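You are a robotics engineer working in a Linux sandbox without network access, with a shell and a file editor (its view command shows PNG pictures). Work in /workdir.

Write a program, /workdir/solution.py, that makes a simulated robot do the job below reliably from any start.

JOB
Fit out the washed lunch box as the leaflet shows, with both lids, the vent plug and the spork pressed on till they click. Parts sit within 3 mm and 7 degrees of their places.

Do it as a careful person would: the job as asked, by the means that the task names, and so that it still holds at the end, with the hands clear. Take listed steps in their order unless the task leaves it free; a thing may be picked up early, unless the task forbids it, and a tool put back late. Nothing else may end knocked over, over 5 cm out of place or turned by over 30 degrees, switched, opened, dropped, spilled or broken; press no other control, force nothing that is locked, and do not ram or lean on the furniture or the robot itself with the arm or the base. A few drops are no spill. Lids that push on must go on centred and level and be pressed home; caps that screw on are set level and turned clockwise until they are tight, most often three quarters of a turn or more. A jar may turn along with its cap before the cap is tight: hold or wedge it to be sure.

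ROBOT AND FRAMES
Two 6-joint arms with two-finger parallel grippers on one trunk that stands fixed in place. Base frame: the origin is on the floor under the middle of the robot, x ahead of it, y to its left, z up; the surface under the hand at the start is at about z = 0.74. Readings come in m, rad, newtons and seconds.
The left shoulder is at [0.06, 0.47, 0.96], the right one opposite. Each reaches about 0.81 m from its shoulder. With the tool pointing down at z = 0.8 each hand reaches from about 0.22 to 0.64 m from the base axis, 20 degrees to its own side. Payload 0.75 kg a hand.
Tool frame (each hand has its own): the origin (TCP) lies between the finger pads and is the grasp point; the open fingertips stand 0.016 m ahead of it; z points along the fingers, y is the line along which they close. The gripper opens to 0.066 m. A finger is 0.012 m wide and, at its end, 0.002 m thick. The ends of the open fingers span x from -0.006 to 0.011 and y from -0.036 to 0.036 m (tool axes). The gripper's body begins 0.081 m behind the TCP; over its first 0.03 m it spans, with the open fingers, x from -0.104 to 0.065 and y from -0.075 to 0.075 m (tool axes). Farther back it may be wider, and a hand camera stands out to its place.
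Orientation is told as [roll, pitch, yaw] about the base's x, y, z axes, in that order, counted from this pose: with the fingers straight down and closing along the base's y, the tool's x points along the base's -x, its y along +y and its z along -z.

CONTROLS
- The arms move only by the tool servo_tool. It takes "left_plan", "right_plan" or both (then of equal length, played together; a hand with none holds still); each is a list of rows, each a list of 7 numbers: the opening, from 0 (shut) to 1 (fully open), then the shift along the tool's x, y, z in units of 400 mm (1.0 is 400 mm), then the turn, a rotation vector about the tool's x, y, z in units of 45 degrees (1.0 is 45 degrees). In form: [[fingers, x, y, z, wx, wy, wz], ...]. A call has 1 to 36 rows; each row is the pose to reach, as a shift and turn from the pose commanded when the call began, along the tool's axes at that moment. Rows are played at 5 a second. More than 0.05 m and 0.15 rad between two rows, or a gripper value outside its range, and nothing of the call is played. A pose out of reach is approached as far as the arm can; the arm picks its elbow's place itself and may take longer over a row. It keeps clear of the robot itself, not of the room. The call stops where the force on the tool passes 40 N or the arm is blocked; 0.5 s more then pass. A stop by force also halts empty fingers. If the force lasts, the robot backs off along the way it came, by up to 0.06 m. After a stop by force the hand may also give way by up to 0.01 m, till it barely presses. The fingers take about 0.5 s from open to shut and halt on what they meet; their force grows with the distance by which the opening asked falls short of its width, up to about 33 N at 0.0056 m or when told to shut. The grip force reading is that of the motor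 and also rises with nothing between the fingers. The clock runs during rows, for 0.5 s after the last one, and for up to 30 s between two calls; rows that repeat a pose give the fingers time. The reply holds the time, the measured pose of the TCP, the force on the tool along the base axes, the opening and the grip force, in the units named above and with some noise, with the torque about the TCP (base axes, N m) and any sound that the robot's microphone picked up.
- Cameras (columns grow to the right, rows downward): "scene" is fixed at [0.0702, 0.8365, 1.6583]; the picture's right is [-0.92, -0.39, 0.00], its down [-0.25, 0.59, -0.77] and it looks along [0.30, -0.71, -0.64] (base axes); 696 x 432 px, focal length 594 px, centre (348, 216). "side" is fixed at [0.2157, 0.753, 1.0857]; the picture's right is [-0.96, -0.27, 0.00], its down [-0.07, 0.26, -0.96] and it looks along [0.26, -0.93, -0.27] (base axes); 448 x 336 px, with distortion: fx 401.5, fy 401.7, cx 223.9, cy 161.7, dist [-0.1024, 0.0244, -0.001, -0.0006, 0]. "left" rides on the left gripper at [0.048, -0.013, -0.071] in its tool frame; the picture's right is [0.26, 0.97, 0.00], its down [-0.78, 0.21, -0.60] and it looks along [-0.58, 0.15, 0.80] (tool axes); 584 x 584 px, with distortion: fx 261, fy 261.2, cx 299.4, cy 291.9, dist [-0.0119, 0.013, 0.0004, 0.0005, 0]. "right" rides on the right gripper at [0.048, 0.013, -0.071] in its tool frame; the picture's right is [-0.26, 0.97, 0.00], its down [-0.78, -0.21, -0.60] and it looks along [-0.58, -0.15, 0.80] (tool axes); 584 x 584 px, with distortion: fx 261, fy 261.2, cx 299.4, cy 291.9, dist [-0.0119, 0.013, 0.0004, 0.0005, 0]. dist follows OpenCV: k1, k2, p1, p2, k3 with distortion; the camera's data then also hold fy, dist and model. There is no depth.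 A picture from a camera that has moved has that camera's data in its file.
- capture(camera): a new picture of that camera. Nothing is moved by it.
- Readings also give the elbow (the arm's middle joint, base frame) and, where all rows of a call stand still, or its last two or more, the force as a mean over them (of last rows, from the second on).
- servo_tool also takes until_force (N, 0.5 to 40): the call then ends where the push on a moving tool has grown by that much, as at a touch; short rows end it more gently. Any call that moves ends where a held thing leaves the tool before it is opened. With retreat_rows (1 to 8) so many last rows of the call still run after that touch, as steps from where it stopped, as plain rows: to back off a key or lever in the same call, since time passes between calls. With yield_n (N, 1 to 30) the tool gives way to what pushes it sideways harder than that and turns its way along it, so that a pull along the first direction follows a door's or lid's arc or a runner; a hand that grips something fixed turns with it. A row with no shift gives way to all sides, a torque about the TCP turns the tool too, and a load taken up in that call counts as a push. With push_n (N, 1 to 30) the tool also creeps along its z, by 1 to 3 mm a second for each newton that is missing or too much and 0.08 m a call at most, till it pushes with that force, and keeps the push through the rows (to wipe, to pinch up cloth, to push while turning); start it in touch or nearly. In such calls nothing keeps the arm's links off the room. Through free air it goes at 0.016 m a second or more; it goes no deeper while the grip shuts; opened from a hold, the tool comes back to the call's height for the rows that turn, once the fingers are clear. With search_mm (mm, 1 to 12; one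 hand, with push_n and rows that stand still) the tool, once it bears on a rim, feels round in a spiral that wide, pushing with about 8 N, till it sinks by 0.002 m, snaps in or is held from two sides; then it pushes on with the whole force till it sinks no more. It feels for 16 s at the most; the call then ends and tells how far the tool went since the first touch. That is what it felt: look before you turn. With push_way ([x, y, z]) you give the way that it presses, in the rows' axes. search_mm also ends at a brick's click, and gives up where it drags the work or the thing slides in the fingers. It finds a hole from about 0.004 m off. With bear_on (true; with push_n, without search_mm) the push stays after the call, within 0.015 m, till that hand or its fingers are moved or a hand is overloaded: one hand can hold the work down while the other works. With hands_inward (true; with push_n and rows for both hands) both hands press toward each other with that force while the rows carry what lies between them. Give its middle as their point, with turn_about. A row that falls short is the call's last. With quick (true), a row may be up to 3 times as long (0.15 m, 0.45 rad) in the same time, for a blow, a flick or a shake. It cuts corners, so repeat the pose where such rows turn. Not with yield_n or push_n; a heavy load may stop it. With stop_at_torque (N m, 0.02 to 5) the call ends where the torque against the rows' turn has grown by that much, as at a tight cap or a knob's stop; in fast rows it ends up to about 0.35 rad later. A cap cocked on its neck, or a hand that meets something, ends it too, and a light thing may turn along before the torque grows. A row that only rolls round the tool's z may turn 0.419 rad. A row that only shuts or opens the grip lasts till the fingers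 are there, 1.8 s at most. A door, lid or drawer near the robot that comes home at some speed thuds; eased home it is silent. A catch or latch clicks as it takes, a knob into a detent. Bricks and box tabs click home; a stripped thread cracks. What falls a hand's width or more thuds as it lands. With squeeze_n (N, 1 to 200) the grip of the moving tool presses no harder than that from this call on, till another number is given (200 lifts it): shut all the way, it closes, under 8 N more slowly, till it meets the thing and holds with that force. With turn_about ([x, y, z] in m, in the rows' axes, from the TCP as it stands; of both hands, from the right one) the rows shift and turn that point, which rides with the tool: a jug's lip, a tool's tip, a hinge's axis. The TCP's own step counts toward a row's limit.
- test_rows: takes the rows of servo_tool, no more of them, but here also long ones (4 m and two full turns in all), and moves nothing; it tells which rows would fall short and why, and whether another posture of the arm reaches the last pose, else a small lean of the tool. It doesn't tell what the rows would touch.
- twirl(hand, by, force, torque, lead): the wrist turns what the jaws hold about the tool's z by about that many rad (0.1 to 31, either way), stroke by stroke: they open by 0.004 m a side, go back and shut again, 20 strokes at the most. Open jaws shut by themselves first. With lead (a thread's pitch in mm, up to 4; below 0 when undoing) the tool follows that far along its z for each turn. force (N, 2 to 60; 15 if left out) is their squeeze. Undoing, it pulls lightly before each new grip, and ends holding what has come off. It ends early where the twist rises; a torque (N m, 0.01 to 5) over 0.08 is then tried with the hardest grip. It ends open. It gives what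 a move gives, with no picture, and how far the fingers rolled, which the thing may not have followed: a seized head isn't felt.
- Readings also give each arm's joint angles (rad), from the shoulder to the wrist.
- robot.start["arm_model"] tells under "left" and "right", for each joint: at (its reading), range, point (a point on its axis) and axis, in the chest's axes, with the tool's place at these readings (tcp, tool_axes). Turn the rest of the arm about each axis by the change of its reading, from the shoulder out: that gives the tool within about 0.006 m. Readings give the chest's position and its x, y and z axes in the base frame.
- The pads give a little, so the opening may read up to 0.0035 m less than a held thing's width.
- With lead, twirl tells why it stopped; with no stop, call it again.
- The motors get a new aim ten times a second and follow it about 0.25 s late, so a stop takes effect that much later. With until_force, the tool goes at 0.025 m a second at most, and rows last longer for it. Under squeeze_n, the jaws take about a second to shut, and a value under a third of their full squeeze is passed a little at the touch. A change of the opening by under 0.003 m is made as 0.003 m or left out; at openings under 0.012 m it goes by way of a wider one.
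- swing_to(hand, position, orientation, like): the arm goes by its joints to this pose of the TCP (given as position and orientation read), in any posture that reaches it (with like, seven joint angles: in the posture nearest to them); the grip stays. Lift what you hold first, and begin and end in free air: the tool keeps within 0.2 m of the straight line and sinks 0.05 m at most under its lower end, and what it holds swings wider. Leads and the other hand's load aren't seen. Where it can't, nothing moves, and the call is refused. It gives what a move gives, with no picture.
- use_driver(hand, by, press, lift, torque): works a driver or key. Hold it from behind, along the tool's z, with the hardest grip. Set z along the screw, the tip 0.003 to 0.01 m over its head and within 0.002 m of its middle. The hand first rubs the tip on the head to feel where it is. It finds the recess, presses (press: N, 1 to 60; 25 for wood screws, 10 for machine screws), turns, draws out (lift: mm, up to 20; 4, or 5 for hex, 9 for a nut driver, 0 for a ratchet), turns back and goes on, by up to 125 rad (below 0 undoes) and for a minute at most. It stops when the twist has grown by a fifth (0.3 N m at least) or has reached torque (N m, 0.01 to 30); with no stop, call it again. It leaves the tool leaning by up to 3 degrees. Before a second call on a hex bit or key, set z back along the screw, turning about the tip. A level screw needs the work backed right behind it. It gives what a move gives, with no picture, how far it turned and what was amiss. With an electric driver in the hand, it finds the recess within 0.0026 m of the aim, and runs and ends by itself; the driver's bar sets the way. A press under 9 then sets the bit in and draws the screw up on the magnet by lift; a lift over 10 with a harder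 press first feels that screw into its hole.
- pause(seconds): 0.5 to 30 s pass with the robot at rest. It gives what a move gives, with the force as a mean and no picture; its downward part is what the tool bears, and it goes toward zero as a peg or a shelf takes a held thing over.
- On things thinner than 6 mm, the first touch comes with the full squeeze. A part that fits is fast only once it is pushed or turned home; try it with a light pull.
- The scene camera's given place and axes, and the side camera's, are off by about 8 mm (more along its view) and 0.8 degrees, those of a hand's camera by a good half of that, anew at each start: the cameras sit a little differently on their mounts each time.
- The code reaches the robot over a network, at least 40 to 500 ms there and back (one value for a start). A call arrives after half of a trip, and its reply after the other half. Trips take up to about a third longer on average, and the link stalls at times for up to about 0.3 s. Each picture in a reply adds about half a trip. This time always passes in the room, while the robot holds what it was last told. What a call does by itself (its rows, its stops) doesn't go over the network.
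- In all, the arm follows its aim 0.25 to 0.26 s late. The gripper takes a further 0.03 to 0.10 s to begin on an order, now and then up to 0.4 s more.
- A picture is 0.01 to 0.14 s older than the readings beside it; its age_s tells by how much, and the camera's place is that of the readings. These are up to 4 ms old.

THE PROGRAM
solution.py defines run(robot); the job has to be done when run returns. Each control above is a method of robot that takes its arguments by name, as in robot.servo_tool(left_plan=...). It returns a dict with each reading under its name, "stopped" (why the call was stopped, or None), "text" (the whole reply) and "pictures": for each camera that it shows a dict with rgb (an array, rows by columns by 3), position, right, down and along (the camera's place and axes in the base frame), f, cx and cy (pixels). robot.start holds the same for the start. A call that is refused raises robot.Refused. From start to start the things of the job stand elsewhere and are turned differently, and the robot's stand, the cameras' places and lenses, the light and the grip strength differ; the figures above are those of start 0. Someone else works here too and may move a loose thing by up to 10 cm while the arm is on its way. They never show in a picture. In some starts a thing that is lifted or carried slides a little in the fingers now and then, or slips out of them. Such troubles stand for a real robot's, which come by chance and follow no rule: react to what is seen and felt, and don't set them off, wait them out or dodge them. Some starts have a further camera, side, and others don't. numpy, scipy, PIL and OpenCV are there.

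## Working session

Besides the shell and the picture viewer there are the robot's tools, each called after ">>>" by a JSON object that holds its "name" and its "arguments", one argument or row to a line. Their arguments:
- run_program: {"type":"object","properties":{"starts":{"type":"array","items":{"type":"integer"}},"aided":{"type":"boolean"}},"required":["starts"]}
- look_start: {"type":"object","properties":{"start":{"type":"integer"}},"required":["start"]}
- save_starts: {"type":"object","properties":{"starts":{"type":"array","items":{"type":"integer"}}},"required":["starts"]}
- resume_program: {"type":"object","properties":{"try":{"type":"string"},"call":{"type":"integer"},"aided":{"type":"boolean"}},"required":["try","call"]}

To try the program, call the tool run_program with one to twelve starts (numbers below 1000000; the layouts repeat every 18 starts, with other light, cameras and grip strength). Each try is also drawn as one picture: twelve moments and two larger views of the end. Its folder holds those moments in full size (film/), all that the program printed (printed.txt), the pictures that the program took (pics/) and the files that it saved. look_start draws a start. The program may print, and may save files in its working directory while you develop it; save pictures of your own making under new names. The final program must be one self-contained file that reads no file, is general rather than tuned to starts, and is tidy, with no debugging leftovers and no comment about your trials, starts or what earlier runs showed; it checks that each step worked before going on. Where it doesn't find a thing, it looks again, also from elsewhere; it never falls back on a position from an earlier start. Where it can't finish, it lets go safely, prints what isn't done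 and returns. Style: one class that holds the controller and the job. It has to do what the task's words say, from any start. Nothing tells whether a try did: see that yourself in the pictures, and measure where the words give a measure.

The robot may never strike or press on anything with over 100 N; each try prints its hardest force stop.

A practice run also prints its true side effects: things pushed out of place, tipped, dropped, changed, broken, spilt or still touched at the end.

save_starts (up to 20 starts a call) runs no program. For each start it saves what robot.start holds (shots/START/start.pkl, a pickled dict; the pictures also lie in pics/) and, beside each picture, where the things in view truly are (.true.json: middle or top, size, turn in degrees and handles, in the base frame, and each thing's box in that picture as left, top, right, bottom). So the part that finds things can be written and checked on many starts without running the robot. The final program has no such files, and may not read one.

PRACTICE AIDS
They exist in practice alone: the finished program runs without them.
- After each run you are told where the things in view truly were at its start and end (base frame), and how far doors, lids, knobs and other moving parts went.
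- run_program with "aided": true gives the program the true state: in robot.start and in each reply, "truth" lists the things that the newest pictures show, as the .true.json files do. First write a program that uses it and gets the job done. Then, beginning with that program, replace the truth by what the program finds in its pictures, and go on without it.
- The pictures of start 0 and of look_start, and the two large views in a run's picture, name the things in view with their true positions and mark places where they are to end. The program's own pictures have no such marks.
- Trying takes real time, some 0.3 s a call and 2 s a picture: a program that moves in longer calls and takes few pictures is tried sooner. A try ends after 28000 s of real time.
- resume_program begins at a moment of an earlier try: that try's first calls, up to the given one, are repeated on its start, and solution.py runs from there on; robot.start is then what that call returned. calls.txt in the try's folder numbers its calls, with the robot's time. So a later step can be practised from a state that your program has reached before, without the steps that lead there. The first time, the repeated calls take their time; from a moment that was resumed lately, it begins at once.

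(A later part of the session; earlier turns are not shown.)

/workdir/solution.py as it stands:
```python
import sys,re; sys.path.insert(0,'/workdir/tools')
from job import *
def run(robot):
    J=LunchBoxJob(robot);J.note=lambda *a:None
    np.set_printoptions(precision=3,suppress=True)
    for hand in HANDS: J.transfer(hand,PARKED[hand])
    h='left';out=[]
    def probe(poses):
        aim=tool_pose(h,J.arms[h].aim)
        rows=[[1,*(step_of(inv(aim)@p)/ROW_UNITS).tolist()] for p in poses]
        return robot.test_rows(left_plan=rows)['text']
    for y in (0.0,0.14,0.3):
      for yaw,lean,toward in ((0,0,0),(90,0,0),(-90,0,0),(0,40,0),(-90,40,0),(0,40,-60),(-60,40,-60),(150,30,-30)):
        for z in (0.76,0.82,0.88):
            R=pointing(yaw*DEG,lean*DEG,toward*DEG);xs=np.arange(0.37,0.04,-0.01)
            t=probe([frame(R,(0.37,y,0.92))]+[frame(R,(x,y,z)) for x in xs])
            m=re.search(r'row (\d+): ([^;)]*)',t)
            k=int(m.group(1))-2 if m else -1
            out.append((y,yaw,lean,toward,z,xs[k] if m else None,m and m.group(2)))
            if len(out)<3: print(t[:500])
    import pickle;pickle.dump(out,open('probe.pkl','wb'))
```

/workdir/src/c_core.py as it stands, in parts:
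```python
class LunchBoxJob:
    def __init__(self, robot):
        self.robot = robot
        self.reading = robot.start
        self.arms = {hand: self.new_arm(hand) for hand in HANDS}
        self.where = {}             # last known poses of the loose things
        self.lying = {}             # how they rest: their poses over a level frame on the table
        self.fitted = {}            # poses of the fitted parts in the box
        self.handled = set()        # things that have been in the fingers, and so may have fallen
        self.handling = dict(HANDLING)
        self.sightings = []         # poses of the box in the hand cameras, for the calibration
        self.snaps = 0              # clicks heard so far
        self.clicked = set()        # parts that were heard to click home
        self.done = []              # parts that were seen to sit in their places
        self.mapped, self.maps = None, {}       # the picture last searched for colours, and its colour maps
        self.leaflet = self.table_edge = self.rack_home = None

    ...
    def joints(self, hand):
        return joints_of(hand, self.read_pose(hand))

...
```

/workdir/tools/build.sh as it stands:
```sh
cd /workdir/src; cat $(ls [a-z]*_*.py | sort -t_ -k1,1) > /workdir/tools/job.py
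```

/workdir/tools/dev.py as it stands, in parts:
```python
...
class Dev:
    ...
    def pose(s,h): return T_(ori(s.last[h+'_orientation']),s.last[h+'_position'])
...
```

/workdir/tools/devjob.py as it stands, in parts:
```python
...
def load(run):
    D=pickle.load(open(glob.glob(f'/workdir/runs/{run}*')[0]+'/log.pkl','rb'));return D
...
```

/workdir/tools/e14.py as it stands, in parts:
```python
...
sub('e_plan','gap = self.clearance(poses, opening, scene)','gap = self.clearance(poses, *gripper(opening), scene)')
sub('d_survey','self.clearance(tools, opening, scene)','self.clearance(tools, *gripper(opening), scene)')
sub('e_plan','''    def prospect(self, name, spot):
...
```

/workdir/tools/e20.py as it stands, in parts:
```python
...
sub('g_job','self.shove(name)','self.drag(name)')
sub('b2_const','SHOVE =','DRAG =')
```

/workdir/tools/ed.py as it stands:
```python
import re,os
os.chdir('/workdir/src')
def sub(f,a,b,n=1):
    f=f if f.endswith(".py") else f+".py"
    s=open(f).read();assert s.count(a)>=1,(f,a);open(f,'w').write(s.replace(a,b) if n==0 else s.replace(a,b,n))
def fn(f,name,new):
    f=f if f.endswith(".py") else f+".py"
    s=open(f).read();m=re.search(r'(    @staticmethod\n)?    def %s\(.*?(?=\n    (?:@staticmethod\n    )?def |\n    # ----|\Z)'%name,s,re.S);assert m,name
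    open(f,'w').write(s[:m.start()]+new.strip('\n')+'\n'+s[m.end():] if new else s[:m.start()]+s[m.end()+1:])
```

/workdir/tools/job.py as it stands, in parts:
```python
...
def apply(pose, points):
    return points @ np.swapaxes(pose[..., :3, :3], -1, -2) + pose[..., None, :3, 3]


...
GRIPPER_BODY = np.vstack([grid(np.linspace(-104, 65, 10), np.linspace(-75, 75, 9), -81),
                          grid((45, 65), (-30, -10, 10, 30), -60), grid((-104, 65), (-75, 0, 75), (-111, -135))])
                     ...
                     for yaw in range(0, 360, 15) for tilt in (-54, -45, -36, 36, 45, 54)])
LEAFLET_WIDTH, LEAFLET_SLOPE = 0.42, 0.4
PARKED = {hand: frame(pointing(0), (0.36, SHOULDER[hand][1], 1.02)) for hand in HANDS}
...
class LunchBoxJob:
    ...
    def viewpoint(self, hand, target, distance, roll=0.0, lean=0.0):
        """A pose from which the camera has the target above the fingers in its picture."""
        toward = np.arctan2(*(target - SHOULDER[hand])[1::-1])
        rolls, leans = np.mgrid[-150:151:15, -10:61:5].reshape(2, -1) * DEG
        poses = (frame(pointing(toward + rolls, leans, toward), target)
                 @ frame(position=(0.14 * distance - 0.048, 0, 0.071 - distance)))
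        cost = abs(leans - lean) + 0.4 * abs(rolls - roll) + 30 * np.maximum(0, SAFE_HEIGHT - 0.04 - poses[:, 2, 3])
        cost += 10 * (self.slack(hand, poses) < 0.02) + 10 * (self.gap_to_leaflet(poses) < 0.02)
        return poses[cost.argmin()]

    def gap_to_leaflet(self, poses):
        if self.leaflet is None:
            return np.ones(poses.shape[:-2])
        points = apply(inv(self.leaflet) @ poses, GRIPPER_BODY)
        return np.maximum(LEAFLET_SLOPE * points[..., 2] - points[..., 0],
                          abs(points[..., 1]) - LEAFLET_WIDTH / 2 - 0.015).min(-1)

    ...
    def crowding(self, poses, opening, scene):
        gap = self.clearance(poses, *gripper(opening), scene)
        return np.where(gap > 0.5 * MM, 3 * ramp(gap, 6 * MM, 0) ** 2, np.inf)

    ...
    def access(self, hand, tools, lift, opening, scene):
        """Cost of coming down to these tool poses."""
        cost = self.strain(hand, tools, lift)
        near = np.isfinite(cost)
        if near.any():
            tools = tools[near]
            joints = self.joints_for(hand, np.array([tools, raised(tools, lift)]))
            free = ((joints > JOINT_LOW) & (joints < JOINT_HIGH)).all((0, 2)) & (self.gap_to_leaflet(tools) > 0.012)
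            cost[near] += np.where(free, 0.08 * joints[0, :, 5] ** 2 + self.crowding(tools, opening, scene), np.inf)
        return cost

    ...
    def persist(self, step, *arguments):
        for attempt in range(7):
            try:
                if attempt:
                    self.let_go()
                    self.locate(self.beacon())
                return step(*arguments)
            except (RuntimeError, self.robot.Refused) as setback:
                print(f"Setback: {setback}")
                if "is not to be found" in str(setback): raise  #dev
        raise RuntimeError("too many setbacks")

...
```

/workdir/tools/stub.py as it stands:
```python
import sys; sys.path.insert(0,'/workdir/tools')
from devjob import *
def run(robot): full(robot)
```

>>> {"name": "run_program", "arguments": {
  "starts": [3],
  "aided": true
}}

```text
start 3: the program ran to its end; ended at 13 s after 76 calls; force stops 0; side effects: none; picture: runs/044_start3/film.png
truly, at the start (base frame, m): lunch box middle [0.454, -0.036, 0.77], turned -108.0 degrees; dressing pot middle [0.373, 0.369, 0.76], turned -39.0 degrees; long divider middle [0.552, 0.197, 0.774], turned -103.0 degrees; short divider middle [0.512, 0.206, 0.774], turned -103.0 degrees; ice pack middle [0.33, 0.14, 0.751], turned 114.0 degrees; dressing pot lid middle [0.605, 0.077, 0.746], turned -67.0 degrees; lunch box lid middle [0.557, -0.306, 0.757], turned -60.0 degrees; vent plug middle [0.621, -0.026, 0.75], turned 4.0 degrees; spork middle [0.319, -0.212, 0.757], turned -106.0 degrees; spork rest middle [0.32, -0.207, 0.746], turned -106.0 degrees; peg rack middle [0.533, 0.201, 0.755], turned -103.0 degrees
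truly, at the end (base frame, m): lunch box middle [0.454, -0.036, 0.77], turned -108.0 degrees; dressing pot middle [0.373, 0.369, 0.76], turned -39.0 degrees; long divider middle [0.552, 0.197, 0.774], turned -103.0 degrees; short divider middle [0.512, 0.206, 0.774], turned -103.0 degrees; ice pack middle [0.33, 0.14, 0.751], turned 114.0 degrees; dressing pot lid middle [0.605, 0.077, 0.746], turned -67.0 degrees; lunch box lid middle [0.557, -0.306, 0.757], turned -60.0 degrees; vent plug middle [0.621, -0.026, 0.75], turned 4.0 degrees; spork middle [0.319, -0.212, 0.757], turned -106.0 degrees; juice jug middle [0.37, 0.556, 0.774], turned -90.0 degrees; dust cover middle [0.545, 0.575, 0.778], turned -90.0 degrees; spork rest middle [0.32, -0.207, 0.746], turned -106.0 degrees; juicer motor base middle [0.48, 0.775, 0.779], turned -90.0 degrees; peg rack middle [0.533, 0.201, 0.755], turned -103.0 degrees
left hand would fall short: row 16, 17, 18, 19, 20, 21, 22, 23, 24, 25, 26, 27, 28, 29, 30, 31, 32, 33, 34 (row 16: the arm would meet the robot's body; short by 0.007 m and 0.0 rad; no clear posture reaches the last pose from here)
left hand would fall short: row 20, 21, 22, 23, 24, 25, 26, 27, 28, 29, 30, 31, 32, 33, 34 (row 20: the arm would meet the robot's body; short by 0.004 m and 0.0 rad; no clear posture reaches the last pose from here)
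```

```bash
cd /workdir/tools; python - <<'E'
from job import *
import pickle
O=pickle.load(open('../runs/044_start3/probe.pkl','rb'))
for k in range(0,len(O),3):
    print(O[k][:4],' | '.join('%.2f %s'%(o[5] or 0,(o[6] or '')[-12:]) for o in O[k:k+3]))
E
```

```text
(0.0, 0, 0, 0) 0.23 robot's body | 0.19 robot's body | 0.00 
(0.0, 90, 0, 0) 0.25 robot's body | 0.22 robot's body | 0.08 the shoulder
(0.0, -90, 0, 0) 0.25 robot's body | 0.22 robot's body | 0.00 
(0.0, 0, 40, 0) 0.27 robot's body | 0.21 robot's body | 0.00 
(0.0, -90, 40, 0) 0.29 robot's body | 0.28 robot's body | 0.00 
(0.0, 0, 40, -60) 0.31 the shoulder | 0.21 robot's body | 0.00 
(0.0, -60, 40, -60) 0.32 the shoulder | 0.24 robot's body | 0.00 
(0.0, 150, 30, -30) 0.05 the shoulder | 0.05 the shoulder | 0.05 the shoulder
(0.14, 0, 0, 0) 0.23 robot's body | 0.18 robot's body | 0.00 
(0.14, 90, 0, 0) 0.25 robot's body | 0.22 robot's body | 0.07 the shoulder
(0.14, -90, 0, 0) 0.25 robot's body | 0.22 robot's body | 0.00 
(0.14, 0, 40, 0) 0.27 robot's body | 0.21 robot's body | 0.00 
(0.14, -90, 40, 0) 0.29 robot's body | 0.28 robot's body | 0.00 
(0.14, 0, 40, -60) 0.26 robot's body | 0.24 the shoulder | 0.25 this posture
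(0.14, -60, 40, -60) 0.27 robot's body | 0.24 the shoulder | 0.25 this posture
(0.14, 150, 30, -30) 0.05 the shoulder | 0.05 the shoulder | 0.05 the shoulder
(0.3, 0, 0, 0) 0.23 robot's body | 0.18 robot's body | 0.00 
(0.3, 90, 0, 0) 0.25 robot's body | 0.22 robot's body | 0.06 the shoulder
(0.3, -90, 0, 0) 0.25 robot's body | 0.22 robot's body | 0.00 
(0.3, 0, 40, 0) 0.27 robot's body | 0.21 robot's body | 0.00 
(0.3, -90, 40, 0) 0.29 robot's body | 0.28 robot's body | 0.00 
(0.3, 0, 40, -60) 0.26 robot's body | 0.21 robot's body | 0.17 robot's body
(0.3, -60, 40, -60) 0.29 the shoulder | 0.24 robot's body | 0.14 robot's body
(0.3, 150, 30, -30) 0.37 this posture | 0.27 robot's body | 0.34 the shoulder
```

```bash
cd /workdir/tools; cat > e23.py <<'E'
from ed import *
fn('d_survey','gap_to_leaflet','''    def body_room(self, poses):
        """How far the gripper's body stays from the robot's own stand and from the leaflet."""
        gaps = (apply(poses, GRIPPER_BODY)[..., ::2] - STAND_EDGE).max(-1)
        if self.leaflet is not None:
            points = apply(inv(self.leaflet) @ poses, GRIPPER_BODY)
            gaps = np.minimum(gaps, np.maximum(LEAFLET_SLOPE * points[..., 2] - points[..., 0],
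                                               abs(points[..., 1]) - LEAFLET_WIDTH / 2 - 0.015))
        return gaps.min(-1)

    def misgiving(self, poses):
        """Cost of tool poses for being like those at which something has gone wrong."""
        return sum(4.0 * (norm(poses[..., :2, 3] - pose[:2, 3], axis=-1) < 0.035)
                   * (norm(poses[..., :3, :3] - pose[:3, :3], axis=(-2, -1)) < 0.25) for pose in self.mishaps)
''')
sub('d_survey','10 * (self.gap_to_leaflet(poses) < 0.02)','10 * (self.body_room(poses) < 0.02) + self.misgiving(poses)')
sub('e_plan','(self.gap_to_leaflet(tools) > 0.012)','(self.body_room(tools) > 0.012)')
sub('e_plan','''            cost[near] += np.where(free, 0.08 * joints[0, :, 5] ** 2 + self.crowding(tools, opening, scene), np.inf)
''','''            extra = 0.08 * joints[0, :, 5] ** 2 + self.crowding(tools, opening, scene) + self.misgiving(tools)
            cost[near] += np.where(free, extra, np.inf)
''')
sub('b2_const','LEAFLET_WIDTH,','STAND_EDGE = np.array([0.185, 0.865])       # x and z of the upper front edge\nLEAFLET_WIDTH,')
sub('c_core','''        self.mapped, self.maps = None, {} ''','''        self.mishaps = []           # poses of the tools at setbacks
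        self.mapped, self.maps = None, {} ''')
sub('g_job','''                print(f"Setback: {setback}")
                if "is not''','''                print(f"Setback: {setback}")
                self.mishaps += [arm.goal for arm in self.arms.values()]
                if "is not''')
E
python e23.py; sh build.sh; grep -n gap_to_leaflet *.py ../src/*.py | grep -v -e ^job_0 -e ^final -e '^e[0-9]'; cp stub.py ../solution.py; cd ..; grep -n -B12 -A12 BLOCKED runs/043_start22/full.txt | cut -c1-140 | head -50
```

```text
t30.py:5:print('strain',J.strain('right',tools,LIFT));print('leaf',J.gap_to_leaflet(tools)/MM);print('slack',J.slack('right',tools)/DEG)
391-[440]   lowered 3 [-0.7 -0.2 -1.4  0.2 -0.3  0.1]
392-[441] grip spork 112 0.87 [ 0.1  0.2 -0.1 -0.   0.4 -0.3] -0.07 
393-[441] track lid 175 0.68 [ 0.1  0.2 -0.2 -0.  -0.   0. ] [0.1 0.1 0.1 0.1 0.1 0.1] -0.62 
394-[441] line up 15.0 [-0.7  0.  -1.7  0.2 -0.3  0.1]
395-[442]   lowered 1 [-0.4  0.3 -0.1  0.2 -0.3  0.1]
396-[443]     down [ -0.7  -0.  -20.9  -0.   -0.2   0. ] [-0.9, -0.1, 1.5]
397-[444]     down [ -0.9  -0.7 -17.9  -0.1  -0.2   0. ] [-0.5, 0.9, 1.4]
398-[445]     down [ -1.   -1.4 -16.5  -0.3  -0.    0.1] [-0.6, 0.4, 5.0]
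399-[446]     down [ -1.3  -1.9 -14.9  -0.3   0.1   0. ] [-0.2, -0.4, 3.5]
400-[447]     down [ -1.2  -1.6 -13.1  -0.3  -0.   -0. ] [-2.3, -3.2, 6.3]
401-[448] grip spork 120 0.94 [-0.   0.1  0.2 -0.  -0.2  0.1] -0.53 
402-[448] sunk 5.38 [ 2.   0.3  5.1  0.2 -0.2  0. ]
403:[448] BLOCKED
404-[450]     down [-1.4 -1.  -1.3  0.2 -0.1  0.1] [-2.3, -3.1, 0.2]
405-[452]     down [-0.5 -1.8 -1.1  0.1  0.  -0.1] [1.3, 0.7, 0.0]
406-[453]   lowered 4 [-0.3 -1.4 -0.9  0.2 -0.1  0.1]
407-[454] grip spork 126 0.98 [-0.2  0.1  0.1  0.  -0.1  0.3] -0.29 
408-[454] track lid 207 0.81 [ 1.6 -0.4  0.4 -0.1 -0.   0. ] [0.1 0.1 0.1 0.1 0.2 0.1] -0.58 
409-[454] line up 30.0 [ 1.  -0.5 -0.4  0.1 -0.2  0.1]
410-[454]   lowered 0 [ 1.  -0.5 -0.4  0.1 -0.2  0.1]
411-[455]     down [ 0.1 -1.6 -8.1 -0.2  0.1  0. ] [0.6, 1.2, 1.2]
412-[456]     down [ 0.4  0.2 -3.5 -0.1 -0.   0. ] [0.9, 1.0, 1.4]
413-[457]     down [ 0.1 -0.   0.4 -0.1 -0.   0. ] [0.2, 0.9, 0.6]
414-[457]   lowered 3 [ 0.1 -0.   0.4 -0.1 -0.   0. ]
415-[458] grip spork 125 0.98 [-0.1  0.1  0.2  0.  -0.1  0.1] -0.53 
```

```bash
cd /workdir; awk '/===== ice/{f=1} /MARK ice/{f=0} f' runs/043_start21/full.txt | grep -B14 -A3 BLOCKED | cut -c1-140; for r in 21 22 23 24 25 26; do echo "$r: $(grep -cE 'SLID' runs/043_start$r/full.txt) slid; $(grep -E '=====' runs/043_start$r/full.txt | awk '{printf "%s ", $3=="aside"?"a-"$4:$3}')"; done
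```

```text
[518]     down [ 0.1 -0.4  1.1  0.9  0.1  0. ] [0.6, -0.1, 1.0]
[518]   lowered 5 [ 0.1 -0.4  1.1  0.9  0.1  0. ]
[519] grip ice pack 196 0.86 [ 0.1 -0.1  0.1  0.  -0.4 -0.1] -0.47 
[519] track box 48 0.96 [ 0.  -0.5  0.3  0.   0.   0.3] [1.5 1.  0.5 0.3 0.3 0.5] 0.01 
[519] line up 18.0 [ 0.3 -1.1  1.4  0.9  0.2  0.3]
[525]   lowered 6 [0.3 0.4 2.  1.2 0.5 0. ]
[526]     down [  0.5  -0.7 -19.9   0.9   0.3  -0. ] [-1.4, 3.7, -0.3]
[527]     down [ -0.4   0.5 -17.5   1.2   0.6  -0. ] [-1.1, 0.7, -0.2]
[528]     down [ -1.1   1.5 -15.4   1.5   0.7  -0. ] [-0.7, -0.1, -0.6]
[529]     down [ -1.1   1.7 -13.7   1.5   0.7  -0. ] [-0.7, 0.9, 4.0]
[530]     down [ -1.7   2.4 -13.7   1.6   0.9   0.2] [-1.5, 3.3, 7.8]
[531]   other 200 0.87 [ 0.1 -0.1 -0.3  0.  -0.2 -0.1]
[531] grip ice pack 180 0.79 [ 0.1 -0.1  0.1  0.  -0.4 -0.2] -0.42 
[531] sunk 6.95 [-1.1  2.8  5.7  1.8  0.4 -0.2]
[531] BLOCKED
[533]     down [-0.6  0.7 -2.3  1.4  0.6  0.1] [0.1, -1.1, 0.6]
[534]     down [-0.4  0.4  1.1  1.3  0.6  0.1] [0.4, -0.8, 0.6]
[534]   lowered 2 [-0.4  0.4  1.1  1.3  0.6  0.1]
21: 0 slid; pot a-pot pot long short ice lid a-plug 
22: 0 slid; pot pot long short ice lid plug spork 
23: 0 slid; a-plug pot pot pot long short ice lid plug spork 
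24: 0 slid; a-pot pot pot long short ice lid plug spork 
25: 0 slid; pot a-pot pot long short ice lid plug spork 
26: 0 slid; a-plug pot pot long short ice lid plug spork 
```

>>> {"name": "run_program", "arguments": {
  "starts": [27,28,29,30,31,32,33,34,35,36,37,38]
}}

```text
start 27: the program ran to its end; ended at 968 s after 660 calls; force stops 0; side effects: none; picture: runs/045_start27/film.png
truly, at the start (base frame, m): lunch box middle [0.534, -0.117, 0.77], turned 108.0 degrees; dressing pot middle [0.287, 0.053, 0.76], turned -167.0 degrees; long divider middle [0.561, 0.163, 0.774], turned -100.0 degrees; short divider middle [0.521, 0.17, 0.774], turned -100.0 degrees; ice pack middle [0.437, 0.318, 0.751], turned 79.0 degrees; dressing pot lid middle [0.438, 0.069, 0.746], turned 35.0 degrees; lunch box lid middle [0.505, -0.392, 0.757], turned -172.0 degrees; vent plug middle [0.348, 0.009, 0.75], turned -65.0 degrees; spork middle [0.342, -0.241, 0.757], turned -93.0 degrees; spork rest middle [0.342, -0.236, 0.746], turned -93.0 degrees; peg rack middle [0.543, 0.166, 0.755], turned -100.0 degrees
truly, at the end (base frame, m): lunch box middle [0.33, 0.007, 0.77], turned 91.0 degrees; dressing pot middle [0.358, 0.057, 0.764], turned -78.0 degrees; long divider middle [0.33, 0.018, 0.768], turned -179.0 degrees; short divider middle [0.329, 0.057, 0.768], turned -89.0 degrees; ice pack middle [0.33, -0.036, 0.755], turned 91.0 degrees; dressing pot lid middle [0.358, 0.057, 0.782], turned 70.0 degrees; lunch box lid middle [0.33, 0.007, 0.811], turned 91.0 degrees; vent plug middle [0.294, 0.006, 0.814], turned -117.0 degrees; spork middle [0.366, 0.007, 0.81], turned 91.0 degrees; juice jug middle [0.37, 0.556, 0.774], turned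 -90.0 degrees; spork rest middle [0.342, -0.236, 0.746], turned -93.0 degrees
Setback: the box does not lie as expected
The lunch box is fitted out.

start 28: the program ran to its end; ended at 727 s after 561 calls; force stops 0; side effects: none; picture: runs/045_start28/film.png
truly, at the start (base frame, m): lunch box middle [0.509, -0.091, 0.77], turned -179.0 degrees; dressing pot middle [0.318, 0.125, 0.76], turned 62.0 degrees; long divider middle [0.577, 0.12, 0.774], turned -104.0 degrees; short divider middle [0.537, 0.129, 0.774], turned -104.0 degrees; ice pack middle [0.428, 0.322, 0.751], turned 163.0 degrees; dressing pot lid middle [0.329, 0.021, 0.746], turned -21.0 degrees; lunch box lid middle [0.481, -0.3, 0.757], turned -88.0 degrees; vent plug middle [0.36, -0.051, 0.75], turned -153.0 degrees; spork middle [0.326, -0.249, 0.757], turned -78.0 degrees; spork rest middle [0.325, -0.244, 0.746], turned -78.0 degrees; peg rack middle [0.559, 0.124, 0.755], turned -104.0 degrees
truly, at the end (base frame, m): lunch box middle [0.375, 0.01, 0.77], turned -151.0 degrees; dressing pot middle [0.318, 0.01, 0.764], turned 60.0 degrees; long divider middle [0.366, 0.004, 0.768], turned -61.0 degrees; short divider middle [0.332, -0.015, 0.768], turned -151.0 degrees; ice pack middle [0.412, 0.03, 0.755], turned -151.0 degrees; dressing pot lid middle [0.318, 0.01, 0.782], turned -18.0 degrees; lunch box lid middle [0.375, 0.01, 0.811], turned -151.0 degrees; vent plug middle [0.393, -0.022, 0.814], turned 170.0 degrees; spork middle [0.358, 0.041, 0.81], turned -151.0 degrees; juice jug middle [0.37, 0.556, 0.774], turned -90.0 degrees; dust cover middle [0.545, 0.575, 0.778], turned -90.0 degrees; spork rest middle [0.325, -0.244, 0.746],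 turned -78.0 degrees; juicer motor base middle [0.48, 0.775, 0.779], turned -90.0 degrees
The lunch box is fitted out.

start 29: the program ran to its end; ended at 837 s after 544 calls; force stops 0; side effects: none; picture: runs/045_start29/film.png
truly, at the start (base frame, m): lunch box middle [0.454, -0.072, 0.77], turned -85.0 degrees; dressing pot middle [0.332, -0.114, 0.76], turned 94.0 degrees; long divider middle [0.587, 0.125, 0.774], turned -93.0 degrees; short divider middle [0.546, 0.127, 0.774], turned -93.0 degrees; ice pack middle [0.469, 0.274, 0.751], turned 145.0 degrees; dressing pot lid middle [0.303, -0.017, 0.746], turned 175.0 degrees; lunch box lid middle [0.519, -0.356, 0.757], turned 103.0 degrees; vent plug middle [0.485, -0.201, 0.75], turned -23.0 degrees; spork middle [0.351, -0.24, 0.757], turned -94.0 degrees; spork rest middle [0.352, -0.235, 0.746], turned -94.0 degrees; peg rack middle [0.568, 0.126, 0.755], turned -93.0 degrees
truly, at the end (base frame, m): lunch box middle [0.32, 0.03, 0.77], turned -90.0 degrees; dressing pot middle [0.291, -0.019, 0.764], turned 43.0 degrees; long divider middle [0.32, 0.019, 0.768], turned 0.0 degrees; short divider middle [0.32, -0.02, 0.768], turned -90.0 degrees; ice pack middle [0.321, 0.072, 0.755], turned 90.0 degrees; dressing pot lid middle [0.291, -0.019, 0.782], turned -118.0 degrees; lunch box lid middle [0.32, 0.03, 0.811], turned -90.0 degrees; vent plug middle [0.356, 0.03, 0.814], turned 21.0 degrees; spork middle [0.284, 0.03, 0.81], turned -90.0 degrees; juice jug middle [0.37, 0.557, 0.774], turned -90.0 degrees; dust cover middle [0.545, 0.575, 0.778], turned -90.0 degrees; spork rest middle [0.352, -0.235, 0.746], turned -94.0 degrees; juicer motor base middle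 [0.48, 0.775, 0.779], turned -90.0 degrees
The lunch box is fitted out.

start 30: the program ran to its end; ended at 628 s after 482 calls; force stops 0; side effects: none; picture: runs/045_start30/film.png
truly, at the start (base frame, m): lunch box middle [0.422, -0.107, 0.77], turned 175.0 degrees; dressing pot middle [0.558, 0.024, 0.76], turned 113.0 degrees; long divider middle [0.456, 0.06, 0.774], turned -90.0 degrees; short divider middle [0.415, 0.059, 0.774], turned -90.0 degrees; ice pack middle [0.475, 0.194, 0.751], turned -23.0 degrees; dressing pot lid middle [0.336, 0.211, 0.746], turned -113.0 degrees; lunch box lid middle [0.627, -0.385, 0.757], turned 146.0 degrees; vent plug middle [0.308, -0.269, 0.75], turned -108.0 degrees; spork middle [0.414, -0.262, 0.757], turned -67.0 degrees; peg rack middle [0.437, 0.06, 0.755], turned -90.0 degrees; spork rest middle [0.412, -0.257, 0.746], turned -67.0 degrees
truly, at the end (base frame, m): lunch box middle [0.321, 0.036, 0.77], turned -90.0 degrees; dressing pot middle [0.292, -0.013, 0.764], turned 8.0 degrees; long divider middle [0.321, 0.026, 0.768], turned 0.0 degrees; short divider middle [0.321, -0.013, 0.768], turned -90.0 degrees; ice pack middle [0.322, 0.078, 0.755], turned 90.0 degrees; dressing pot lid middle [0.292, -0.013, 0.782], turned -63.0 degrees; lunch box lid middle [0.321, 0.036, 0.811], turned -90.0 degrees; vent plug middle [0.357, 0.036, 0.814], turned -95.0 degrees; spork middle [0.285, 0.036, 0.81], turned -90.0 degrees; juice jug middle [0.37, 0.556, 0.774], turned -90.0 degrees; dust cover middle [0.545, 0.575, 0.778], turned -90.0 degrees; spork rest middle [0.412, -0.257, 0.746], turned -67.0 degrees
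The lunch box is fitted out.

start 31: the program ran to its end; ended at 1039 s after 658 calls; force stops 0; side effects: none; picture: runs/045_start31/film.png
truly, at the start (base frame, m): lunch box middle [0.527, -0.129, 0.77], turned -85.0 degrees; dressing pot middle [0.307, -0.156, 0.76], turned 178.0 degrees; long divider middle [0.451, 0.134, 0.774], turned -71.0 degrees; short divider middle [0.412, 0.12, 0.774], turned -71.0 degrees; ice pack middle [0.364, -0.024, 0.751], turned -110.0 degrees; dressing pot lid middle [0.606, 0.048, 0.746], turned -38.0 degrees; lunch box lid middle [0.638, -0.382, 0.757], turned 9.0 degrees; vent plug middle [0.339, -0.102, 0.75], turned -150.0 degrees; spork middle [0.408, -0.198, 0.757], turned -93.0 degrees; peg rack middle [0.433, 0.128, 0.755], turned -71.0 degrees; spork rest middle [0.408, -0.193, 0.746], turned -93.0 degrees
truly, at the end (base frame, m): lunch box middle [0.365, -0.037, 0.77], turned -179.0 degrees; dressing pot middle [0.315, -0.009, 0.764], turned -155.0 degrees; long divider middle [0.354, -0.038, 0.768], turned -89.0 degrees; short divider middle [0.315, -0.038, 0.768], turned 0.0 degrees; ice pack middle [0.407, -0.037, 0.755], turned -179.0 degrees; dressing pot lid middle [0.315, -0.009, 0.782], turned -104.0 degrees; lunch box lid middle [0.365, -0.037, 0.811], turned -179.0 degrees; vent plug middle [0.366, -0.073, 0.814], turned -127.0 degrees; spork middle [0.365, -0.001, 0.81], turned -179.0 degrees; juice jug middle [0.37, 0.556, 0.774], turned -90.0 degrees; dust cover middle [0.545, 0.575, 0.778], turned -90.0 degrees; spork rest middle [0.408, -0.193, 0.746], turned -93.0 degrees; juicer motor base middle [0.48, 0.775, 0.779], turned -90.0 degrees; peg rack middle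 [0.432, 0.128, 0.755], turned -71.0 degrees
Setback: the ice pack does not lie as expected
The lunch box is fitted out.

start 32: the program ran to its end; ended at 665 s after 496 calls; force stops 0; side effects: none; picture: runs/045_start32/film.png
truly, at the start (base frame, m): lunch box middle [0.462, -0.1, 0.77], turned -16.0 degrees; dressing pot middle [0.478, 0.089, 0.76], turned 50.0 degrees; long divider middle [0.605, 0.164, 0.774], turned -79.0 degrees; short divider middle [0.565, 0.156, 0.774], turned -79.0 degrees; ice pack middle [0.401, 0.184, 0.751], turned -96.0 degrees; dressing pot lid middle [0.439, 0.275, 0.746], turned -173.0 degrees; lunch box lid middle [0.544, -0.324, 0.757], turned 38.0 degrees; vent plug middle [0.343, -0.406, 0.75], turned -113.0 degrees; spork middle [0.378, -0.29, 0.757], turned -107.0 degrees; spork rest middle [0.379, -0.285, 0.746], turned -107.0 degrees; peg rack middle [0.587, 0.16, 0.755], turned -79.0 degrees
truly, at the end (base frame, m): lunch box middle [0.328, 0.037, 0.77], turned 92.0 degrees; dressing pot middle [0.355, 0.086, 0.764], turned 92.0 degrees; long divider middle [0.327, 0.048, 0.768], turned -178.0 degrees; short divider middle [0.326, 0.086, 0.768], turned -88.0 degrees; ice pack middle [0.329, -0.006, 0.755], turned -88.0 degrees; dressing pot lid middle [0.355, 0.086, 0.782], turned -143.0 degrees; lunch box lid middle [0.328, 0.037, 0.811], turned 92.0 degrees; vent plug middle [0.292, 0.036, 0.814], turned -34.0 degrees; spork middle [0.364, 0.038, 0.81], turned 92.0 degrees; juice jug middle [0.37, 0.557, 0.774], turned -90.0 degrees; dust cover middle [0.545, 0.575, 0.778], turned -90.0 degrees; spork rest middle [0.379, -0.285, 0.746], turned -107.0 degrees
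The lunch box is fitted out.

start 33: the program ran to its end; ended at 673 s after 515 calls; force stops 0; side effects: none; picture: runs/045_start33/film.png
truly, at the start (base frame, m): lunch box middle [0.409, -0.071, 0.77], turned 153.0 degrees; dressing pot middle [0.335, 0.323, 0.76], turned 24.0 degrees; long divider middle [0.545, 0.168, 0.774], turned -65.0 degrees; short divider middle [0.507, 0.151, 0.774], turned -65.0 degrees; ice pack middle [0.297, 0.123, 0.751], turned 9.0 degrees; dressing pot lid middle [0.391, 0.14, 0.746], turned -150.0 degrees; lunch box lid middle [0.475, -0.352, 0.757], turned 96.0 degrees; vent plug middle [0.611, -0.098, 0.75], turned -93.0 degrees; spork middle [0.299, -0.267, 0.757], turned -92.0 degrees; peg rack middle [0.527, 0.16, 0.755], turned -65.0 degrees; spork rest middle [0.299, -0.262, 0.746], turned -92.0 degrees
truly, at the end (base frame, m): lunch box middle [0.368, 0.005, 0.77], turned -166.0 degrees; dressing pot middle [0.314, 0.022, 0.764], turned -36.0 degrees; long divider middle [0.357, 0.002, 0.768], turned -76.0 degrees; short divider middle [0.32, -0.007, 0.768], turned 14.0 degrees; ice pack middle [0.409, 0.015, 0.755], turned 14.0 degrees; dressing pot lid middle [0.314, 0.022, 0.782], turned 169.0 degrees; lunch box lid middle [0.368, 0.005, 0.811], turned -166.0 degrees; vent plug middle [0.377, -0.03, 0.814], turned -105.0 degrees; spork middle [0.359, 0.04, 0.81], turned -166.0 degrees; juice jug middle [0.37, 0.556, 0.774], turned -90.0 degrees; dust cover middle [0.545, 0.575, 0.778], turned -90.0 degrees; spork rest middle [0.299, -0.261, 0.746], turned -91.0 degrees; juicer motor base middle [0.48, 0.775, 0.779], turned -90.0 degrees; peg rack middle [0.527, 0.16, 0.755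], turned -65.0 degrees
The lunch box is fitted out.

start 34: the program ran to its end; ended at 733 s after 554 calls; force stops 0; side effects: none; picture: runs/045_start34/film.png
truly, at the start (base frame, m): lunch box middle [0.534, -0.067, 0.77], turned 154.0 degrees; dressing pot middle [0.407, 0.131, 0.76], turned 169.0 degrees; long divider middle [0.576, 0.122, 0.774], turned -92.0 degrees; short divider middle [0.535, 0.124, 0.774], turned -92.0 degrees; ice pack middle [0.497, 0.307, 0.751], turned 86.0 degrees; dressing pot lid middle [0.365, 0.016, 0.746], turned -19.0 degrees; lunch box lid middle [0.628, -0.362, 0.757], turned -172.0 degrees; vent plug middle [0.561, -0.209, 0.75], turned -180.0 degrees; spork middle [0.337, -0.176, 0.757], turned -104.0 degrees; spork rest middle [0.338, -0.171, 0.746], turned -104.0 degrees; peg rack middle [0.557, 0.123, 0.755], turned -92.0 degrees
truly, at the end (base frame, m): lunch box middle [0.37, -0.012, 0.77], turned -164.0 degrees; dressing pot middle [0.315, 0.003, 0.764], turned 141.0 degrees; long divider middle [0.36, -0.015, 0.768], turned -74.0 degrees; short divider middle [0.323, -0.026, 0.768], turned 16.0 degrees; ice pack middle [0.411, -0.001, 0.755], turned 16.0 degrees; dressing pot lid middle [0.315, 0.003, 0.782], turned -28.0 degrees; lunch box lid middle [0.37, -0.012, 0.811], turned -164.0 degrees; vent plug middle [0.38, -0.047, 0.814], turned -179.0 degrees; spork middle [0.361, 0.022, 0.81], turned -164.0 degrees; juice jug middle [0.37, 0.556, 0.774], turned -90.0 degrees; dust cover middle [0.545, 0.575, 0.778], turned -90.0 degrees; spork rest middle [0.338, -0.171, 0.746], turned -104.0 degrees; juicer motor base middle [0.48, 0.775, 0.779], turned -90.0 degrees
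The lunch box is fitted out.

start 35: the program ran to its end; ended at 801 s after 597 calls; force stops 0; side effects: none; picture: runs/045_start35/film.png
truly, at the start (base frame, m): lunch box middle [0.55, -0.173, 0.77], turned 3.0 degrees; dressing pot middle [0.554, 0.025, 0.76], turned -167.0 degrees; long divider middle [0.558, 0.138, 0.774], turned -104.0 degrees; short divider middle [0.518, 0.148, 0.774], turned -104.0 degrees; ice pack middle [0.418, 0.218, 0.751], turned 13.0 degrees; dressing pot lid middle [0.397, 0.025, 0.746], turned 94.0 degrees; lunch box lid middle [0.636, -0.424, 0.757], turned 27.0 degrees; vent plug middle [0.432, -0.037, 0.75], turned -34.0 degrees; spork middle [0.356, -0.246, 0.757], turned -83.0 degrees; spork rest middle [0.356, -0.242, 0.746], turned -83.0 degrees; peg rack middle [0.539, 0.143, 0.755], turned -104.0 degrees
truly, at the end (base frame, m): lunch box middle [0.369, 0.019, 0.77], turned 93.0 degrees; dressing pot middle [0.396, 0.07, 0.764], turned 166.0 degrees; long divider middle [0.369, 0.03, 0.768], turned -177.0 degrees; short divider middle [0.367, 0.069, 0.768], turned -87.0 degrees; ice pack middle [0.372, -0.022, 0.755], turned -87.0 degrees; dressing pot lid middle [0.396, 0.07, 0.782], turned -146.0 degrees; lunch box lid middle [0.369, 0.019, 0.811], turned 93.0 degrees; vent plug middle [0.333, 0.017, 0.814], turned 13.0 degrees; spork middle [0.405, 0.021, 0.81], turned 93.0 degrees; juice jug middle [0.42, 0.506, 0.774], turned -90.0 degrees; dust cover middle [0.595, 0.525, 0.778], turned -90.0 degrees; spork rest middle [0.356, -0.241, 0.746], turned -83.0 degrees
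Setback: the fingers do not get down beside the pot
The lunch box is fitted out.

start 36: the program ran to its end; ended at 902 s after 571 calls; force stops 0; side effects: none; picture: runs/045_start36/film.png
truly, at the start (base frame, m): lunch box middle [0.516, -0.016, 0.77], turned 173.0 degrees; dressing pot middle [0.368, 0.209, 0.76], turned 2.0 degrees; long divider middle [0.586, 0.151, 0.774], turned -70.0 degrees; short divider middle [0.547, 0.137, 0.774], turned -70.0 degrees; ice pack middle [0.449, 0.242, 0.751], turned -24.0 degrees; dressing pot lid middle [0.331, 0.022, 0.746], turned 104.0 degrees; lunch box lid middle [0.523, -0.385, 0.757], turned 26.0 degrees; vent plug middle [0.507, -0.121, 0.75], turned -131.0 degrees; spork middle [0.313, -0.211, 0.757], turned -102.0 degrees; spork rest middle [0.314, -0.207, 0.746], turned -102.0 degrees; peg rack middle [0.568, 0.145, 0.755], turned -70.0 degrees
truly, at the end (base frame, m): lunch box middle [0.326, 0.027, 0.77], turned 89.0 degrees; dressing pot middle [0.356, 0.076, 0.764], turned 47.0 degrees; long divider middle [0.327, 0.038, 0.768], turned 179.0 degrees; short divider middle [0.327, 0.076, 0.768], turned -90.0 degrees; ice pack middle [0.326, -0.015, 0.755], turned 89.0 degrees; dressing pot lid middle [0.356, 0.076, 0.782], turned 131.0 degrees; lunch box lid middle [0.326, 0.027, 0.811], turned 89.0 degrees; vent plug middle [0.29, 0.028, 0.814], turned -74.0 degrees; spork middle [0.362, 0.027, 0.81], turned 89.0 degrees; juice jug middle [0.37, 0.556, 0.774], turned -90.0 degrees; spork rest middle [0.314, -0.207, 0.746], turned -102.0 degrees
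Setback: the fingers did not close on the pot lid
The lunch box is fitted out.

start 37: the program ran to its end; ended at 885 s after 549 calls; force stops 0; side effects: none; picture: runs/045_start37/film.png
truly, at the start (base frame, m): lunch box middle [0.531, -0.097, 0.77], turned -76.0 degrees; dressing pot middle [0.363, -0.132, 0.76], turned -135.0 degrees; long divider middle [0.57, 0.095, 0.774], turned -105.0 degrees; short divider middle [0.53, 0.105, 0.774], turned -105.0 degrees; ice pack middle [0.355, -0.043, 0.751], turned 121.0 degrees; dressing pot lid middle [0.527, 0.257, 0.746], turned 102.0 degrees; lunch box lid middle [0.518, -0.295, 0.757], turned -6.0 degrees; vent plug middle [0.454, 0.041, 0.75], turned -40.0 degrees; spork middle [0.344, -0.299, 0.757], turned -59.0 degrees; spork rest middle [0.341, -0.295, 0.746], turned -59.0 degrees; peg rack middle [0.551, 0.1, 0.755], turned -105.0 degrees
truly, at the end (base frame, m): lunch box middle [0.324, 0.016, 0.77], turned 90.0 degrees; dressing pot middle [0.353, 0.065, 0.764], turned 1.0 degrees; long divider middle [0.323, 0.026, 0.768], turned -180.0 degrees; short divider middle [0.323, 0.066, 0.768], turned -90.0 degrees; ice pack middle [0.325, -0.027, 0.755], turned 90.0 degrees; dressing pot lid middle [0.353, 0.065, 0.782], turned 116.0 degrees; lunch box lid middle [0.324, 0.016, 0.811], turned 90.0 degrees; vent plug middle [0.288, 0.016, 0.814], turned -75.0 degrees; spork middle [0.36, 0.016, 0.81], turned 90.0 degrees; juice jug middle [0.37, 0.506, 0.774], turned -90.0 degrees; dust cover middle [0.545, 0.525, 0.778], turned -90.0 degrees; spork rest middle [0.341, -0.295, 0.746], turned -59.0 degrees
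The lunch box is fitted out.

start 38: the program ran to its end; ended at 1046 s after 761 calls; force stops 1, the hardest at 43 N; side effects: none; picture: runs/045_start38/film.png
truly, at the start (base frame, m): lunch box middle [0.607, -0.107, 0.77], turned -121.0 degrees; dressing pot middle [0.376, -0.021, 0.76], turned -137.0 degrees; long divider middle [0.631, 0.086, 0.774], turned -87.0 degrees; short divider middle [0.59, 0.083, 0.774], turned -87.0 degrees; ice pack middle [0.574, 0.249, 0.751], turned -72.0 degrees; dressing pot lid middle [0.398, -0.105, 0.746], turned -46.0 degrees; lunch box lid middle [0.582, -0.369, 0.757], turned -178.0 degrees; vent plug middle [0.406, 0.086, 0.75], turned 156.0 degrees; spork middle [0.427, -0.27, 0.757], turned -71.0 degrees; juice jug middle [0.42, 0.556, 0.774], turned -90.0 degrees; juicer motor base middle [0.53, 0.775, 0.779], turned -90.0 degrees; spork rest middle [0.425, -0.266, 0.746], turned -71.0 degrees; dust cover middle [0.595, 0.575, 0.778], turned -90.0 degrees; drive spindle middle [0.415, 0.93, 0.788], turned -90.0 degrees; spindle holder middle [0.415, 0.93, 0.75], turned -90.0 degrees
truly, at the end (base frame, m): lunch box middle [0.414, -0.003, 0.77], turned -166.0 degrees; dressing pot middle [0.359, 0.014, 0.764], turned -148.0 degrees; long divider middle [0.403, -0.005, 0.768], turned -76.0 degrees; short divider middle [0.366, -0.014, 0.768], turned 15.0 degrees; ice pack middle [0.454, 0.007, 0.755], turned -167.0 degrees; dressing pot lid middle [0.359, 0.014, 0.782], turned 13.0 degrees; lunch box lid middle [0.414, -0.003, 0.811], turned -166.0 degrees; vent plug middle [0.422, -0.04, 0.817], turned 139.0 degrees; spork middle [0.427, -0.27, 0.757], turned -71.0 degrees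; juice jug middle [0.42, 0.556, 0.774], turned -90.0 degrees; dust cover middle [0.595, 0.575, 0.778], turned -90.0 degrees; spork rest middle [0.425, -0.266, 0.746], turned -71.0 degrees; juicer motor base middle [0.53, 0.775, 0.779], turned -90.0 degrees
Setback: the box does not lie as expected
Setback: the plug does not sit in its place
Setback: the plug is not to be found
Given up, the plug is not to be found. Not done: plug, spork
```

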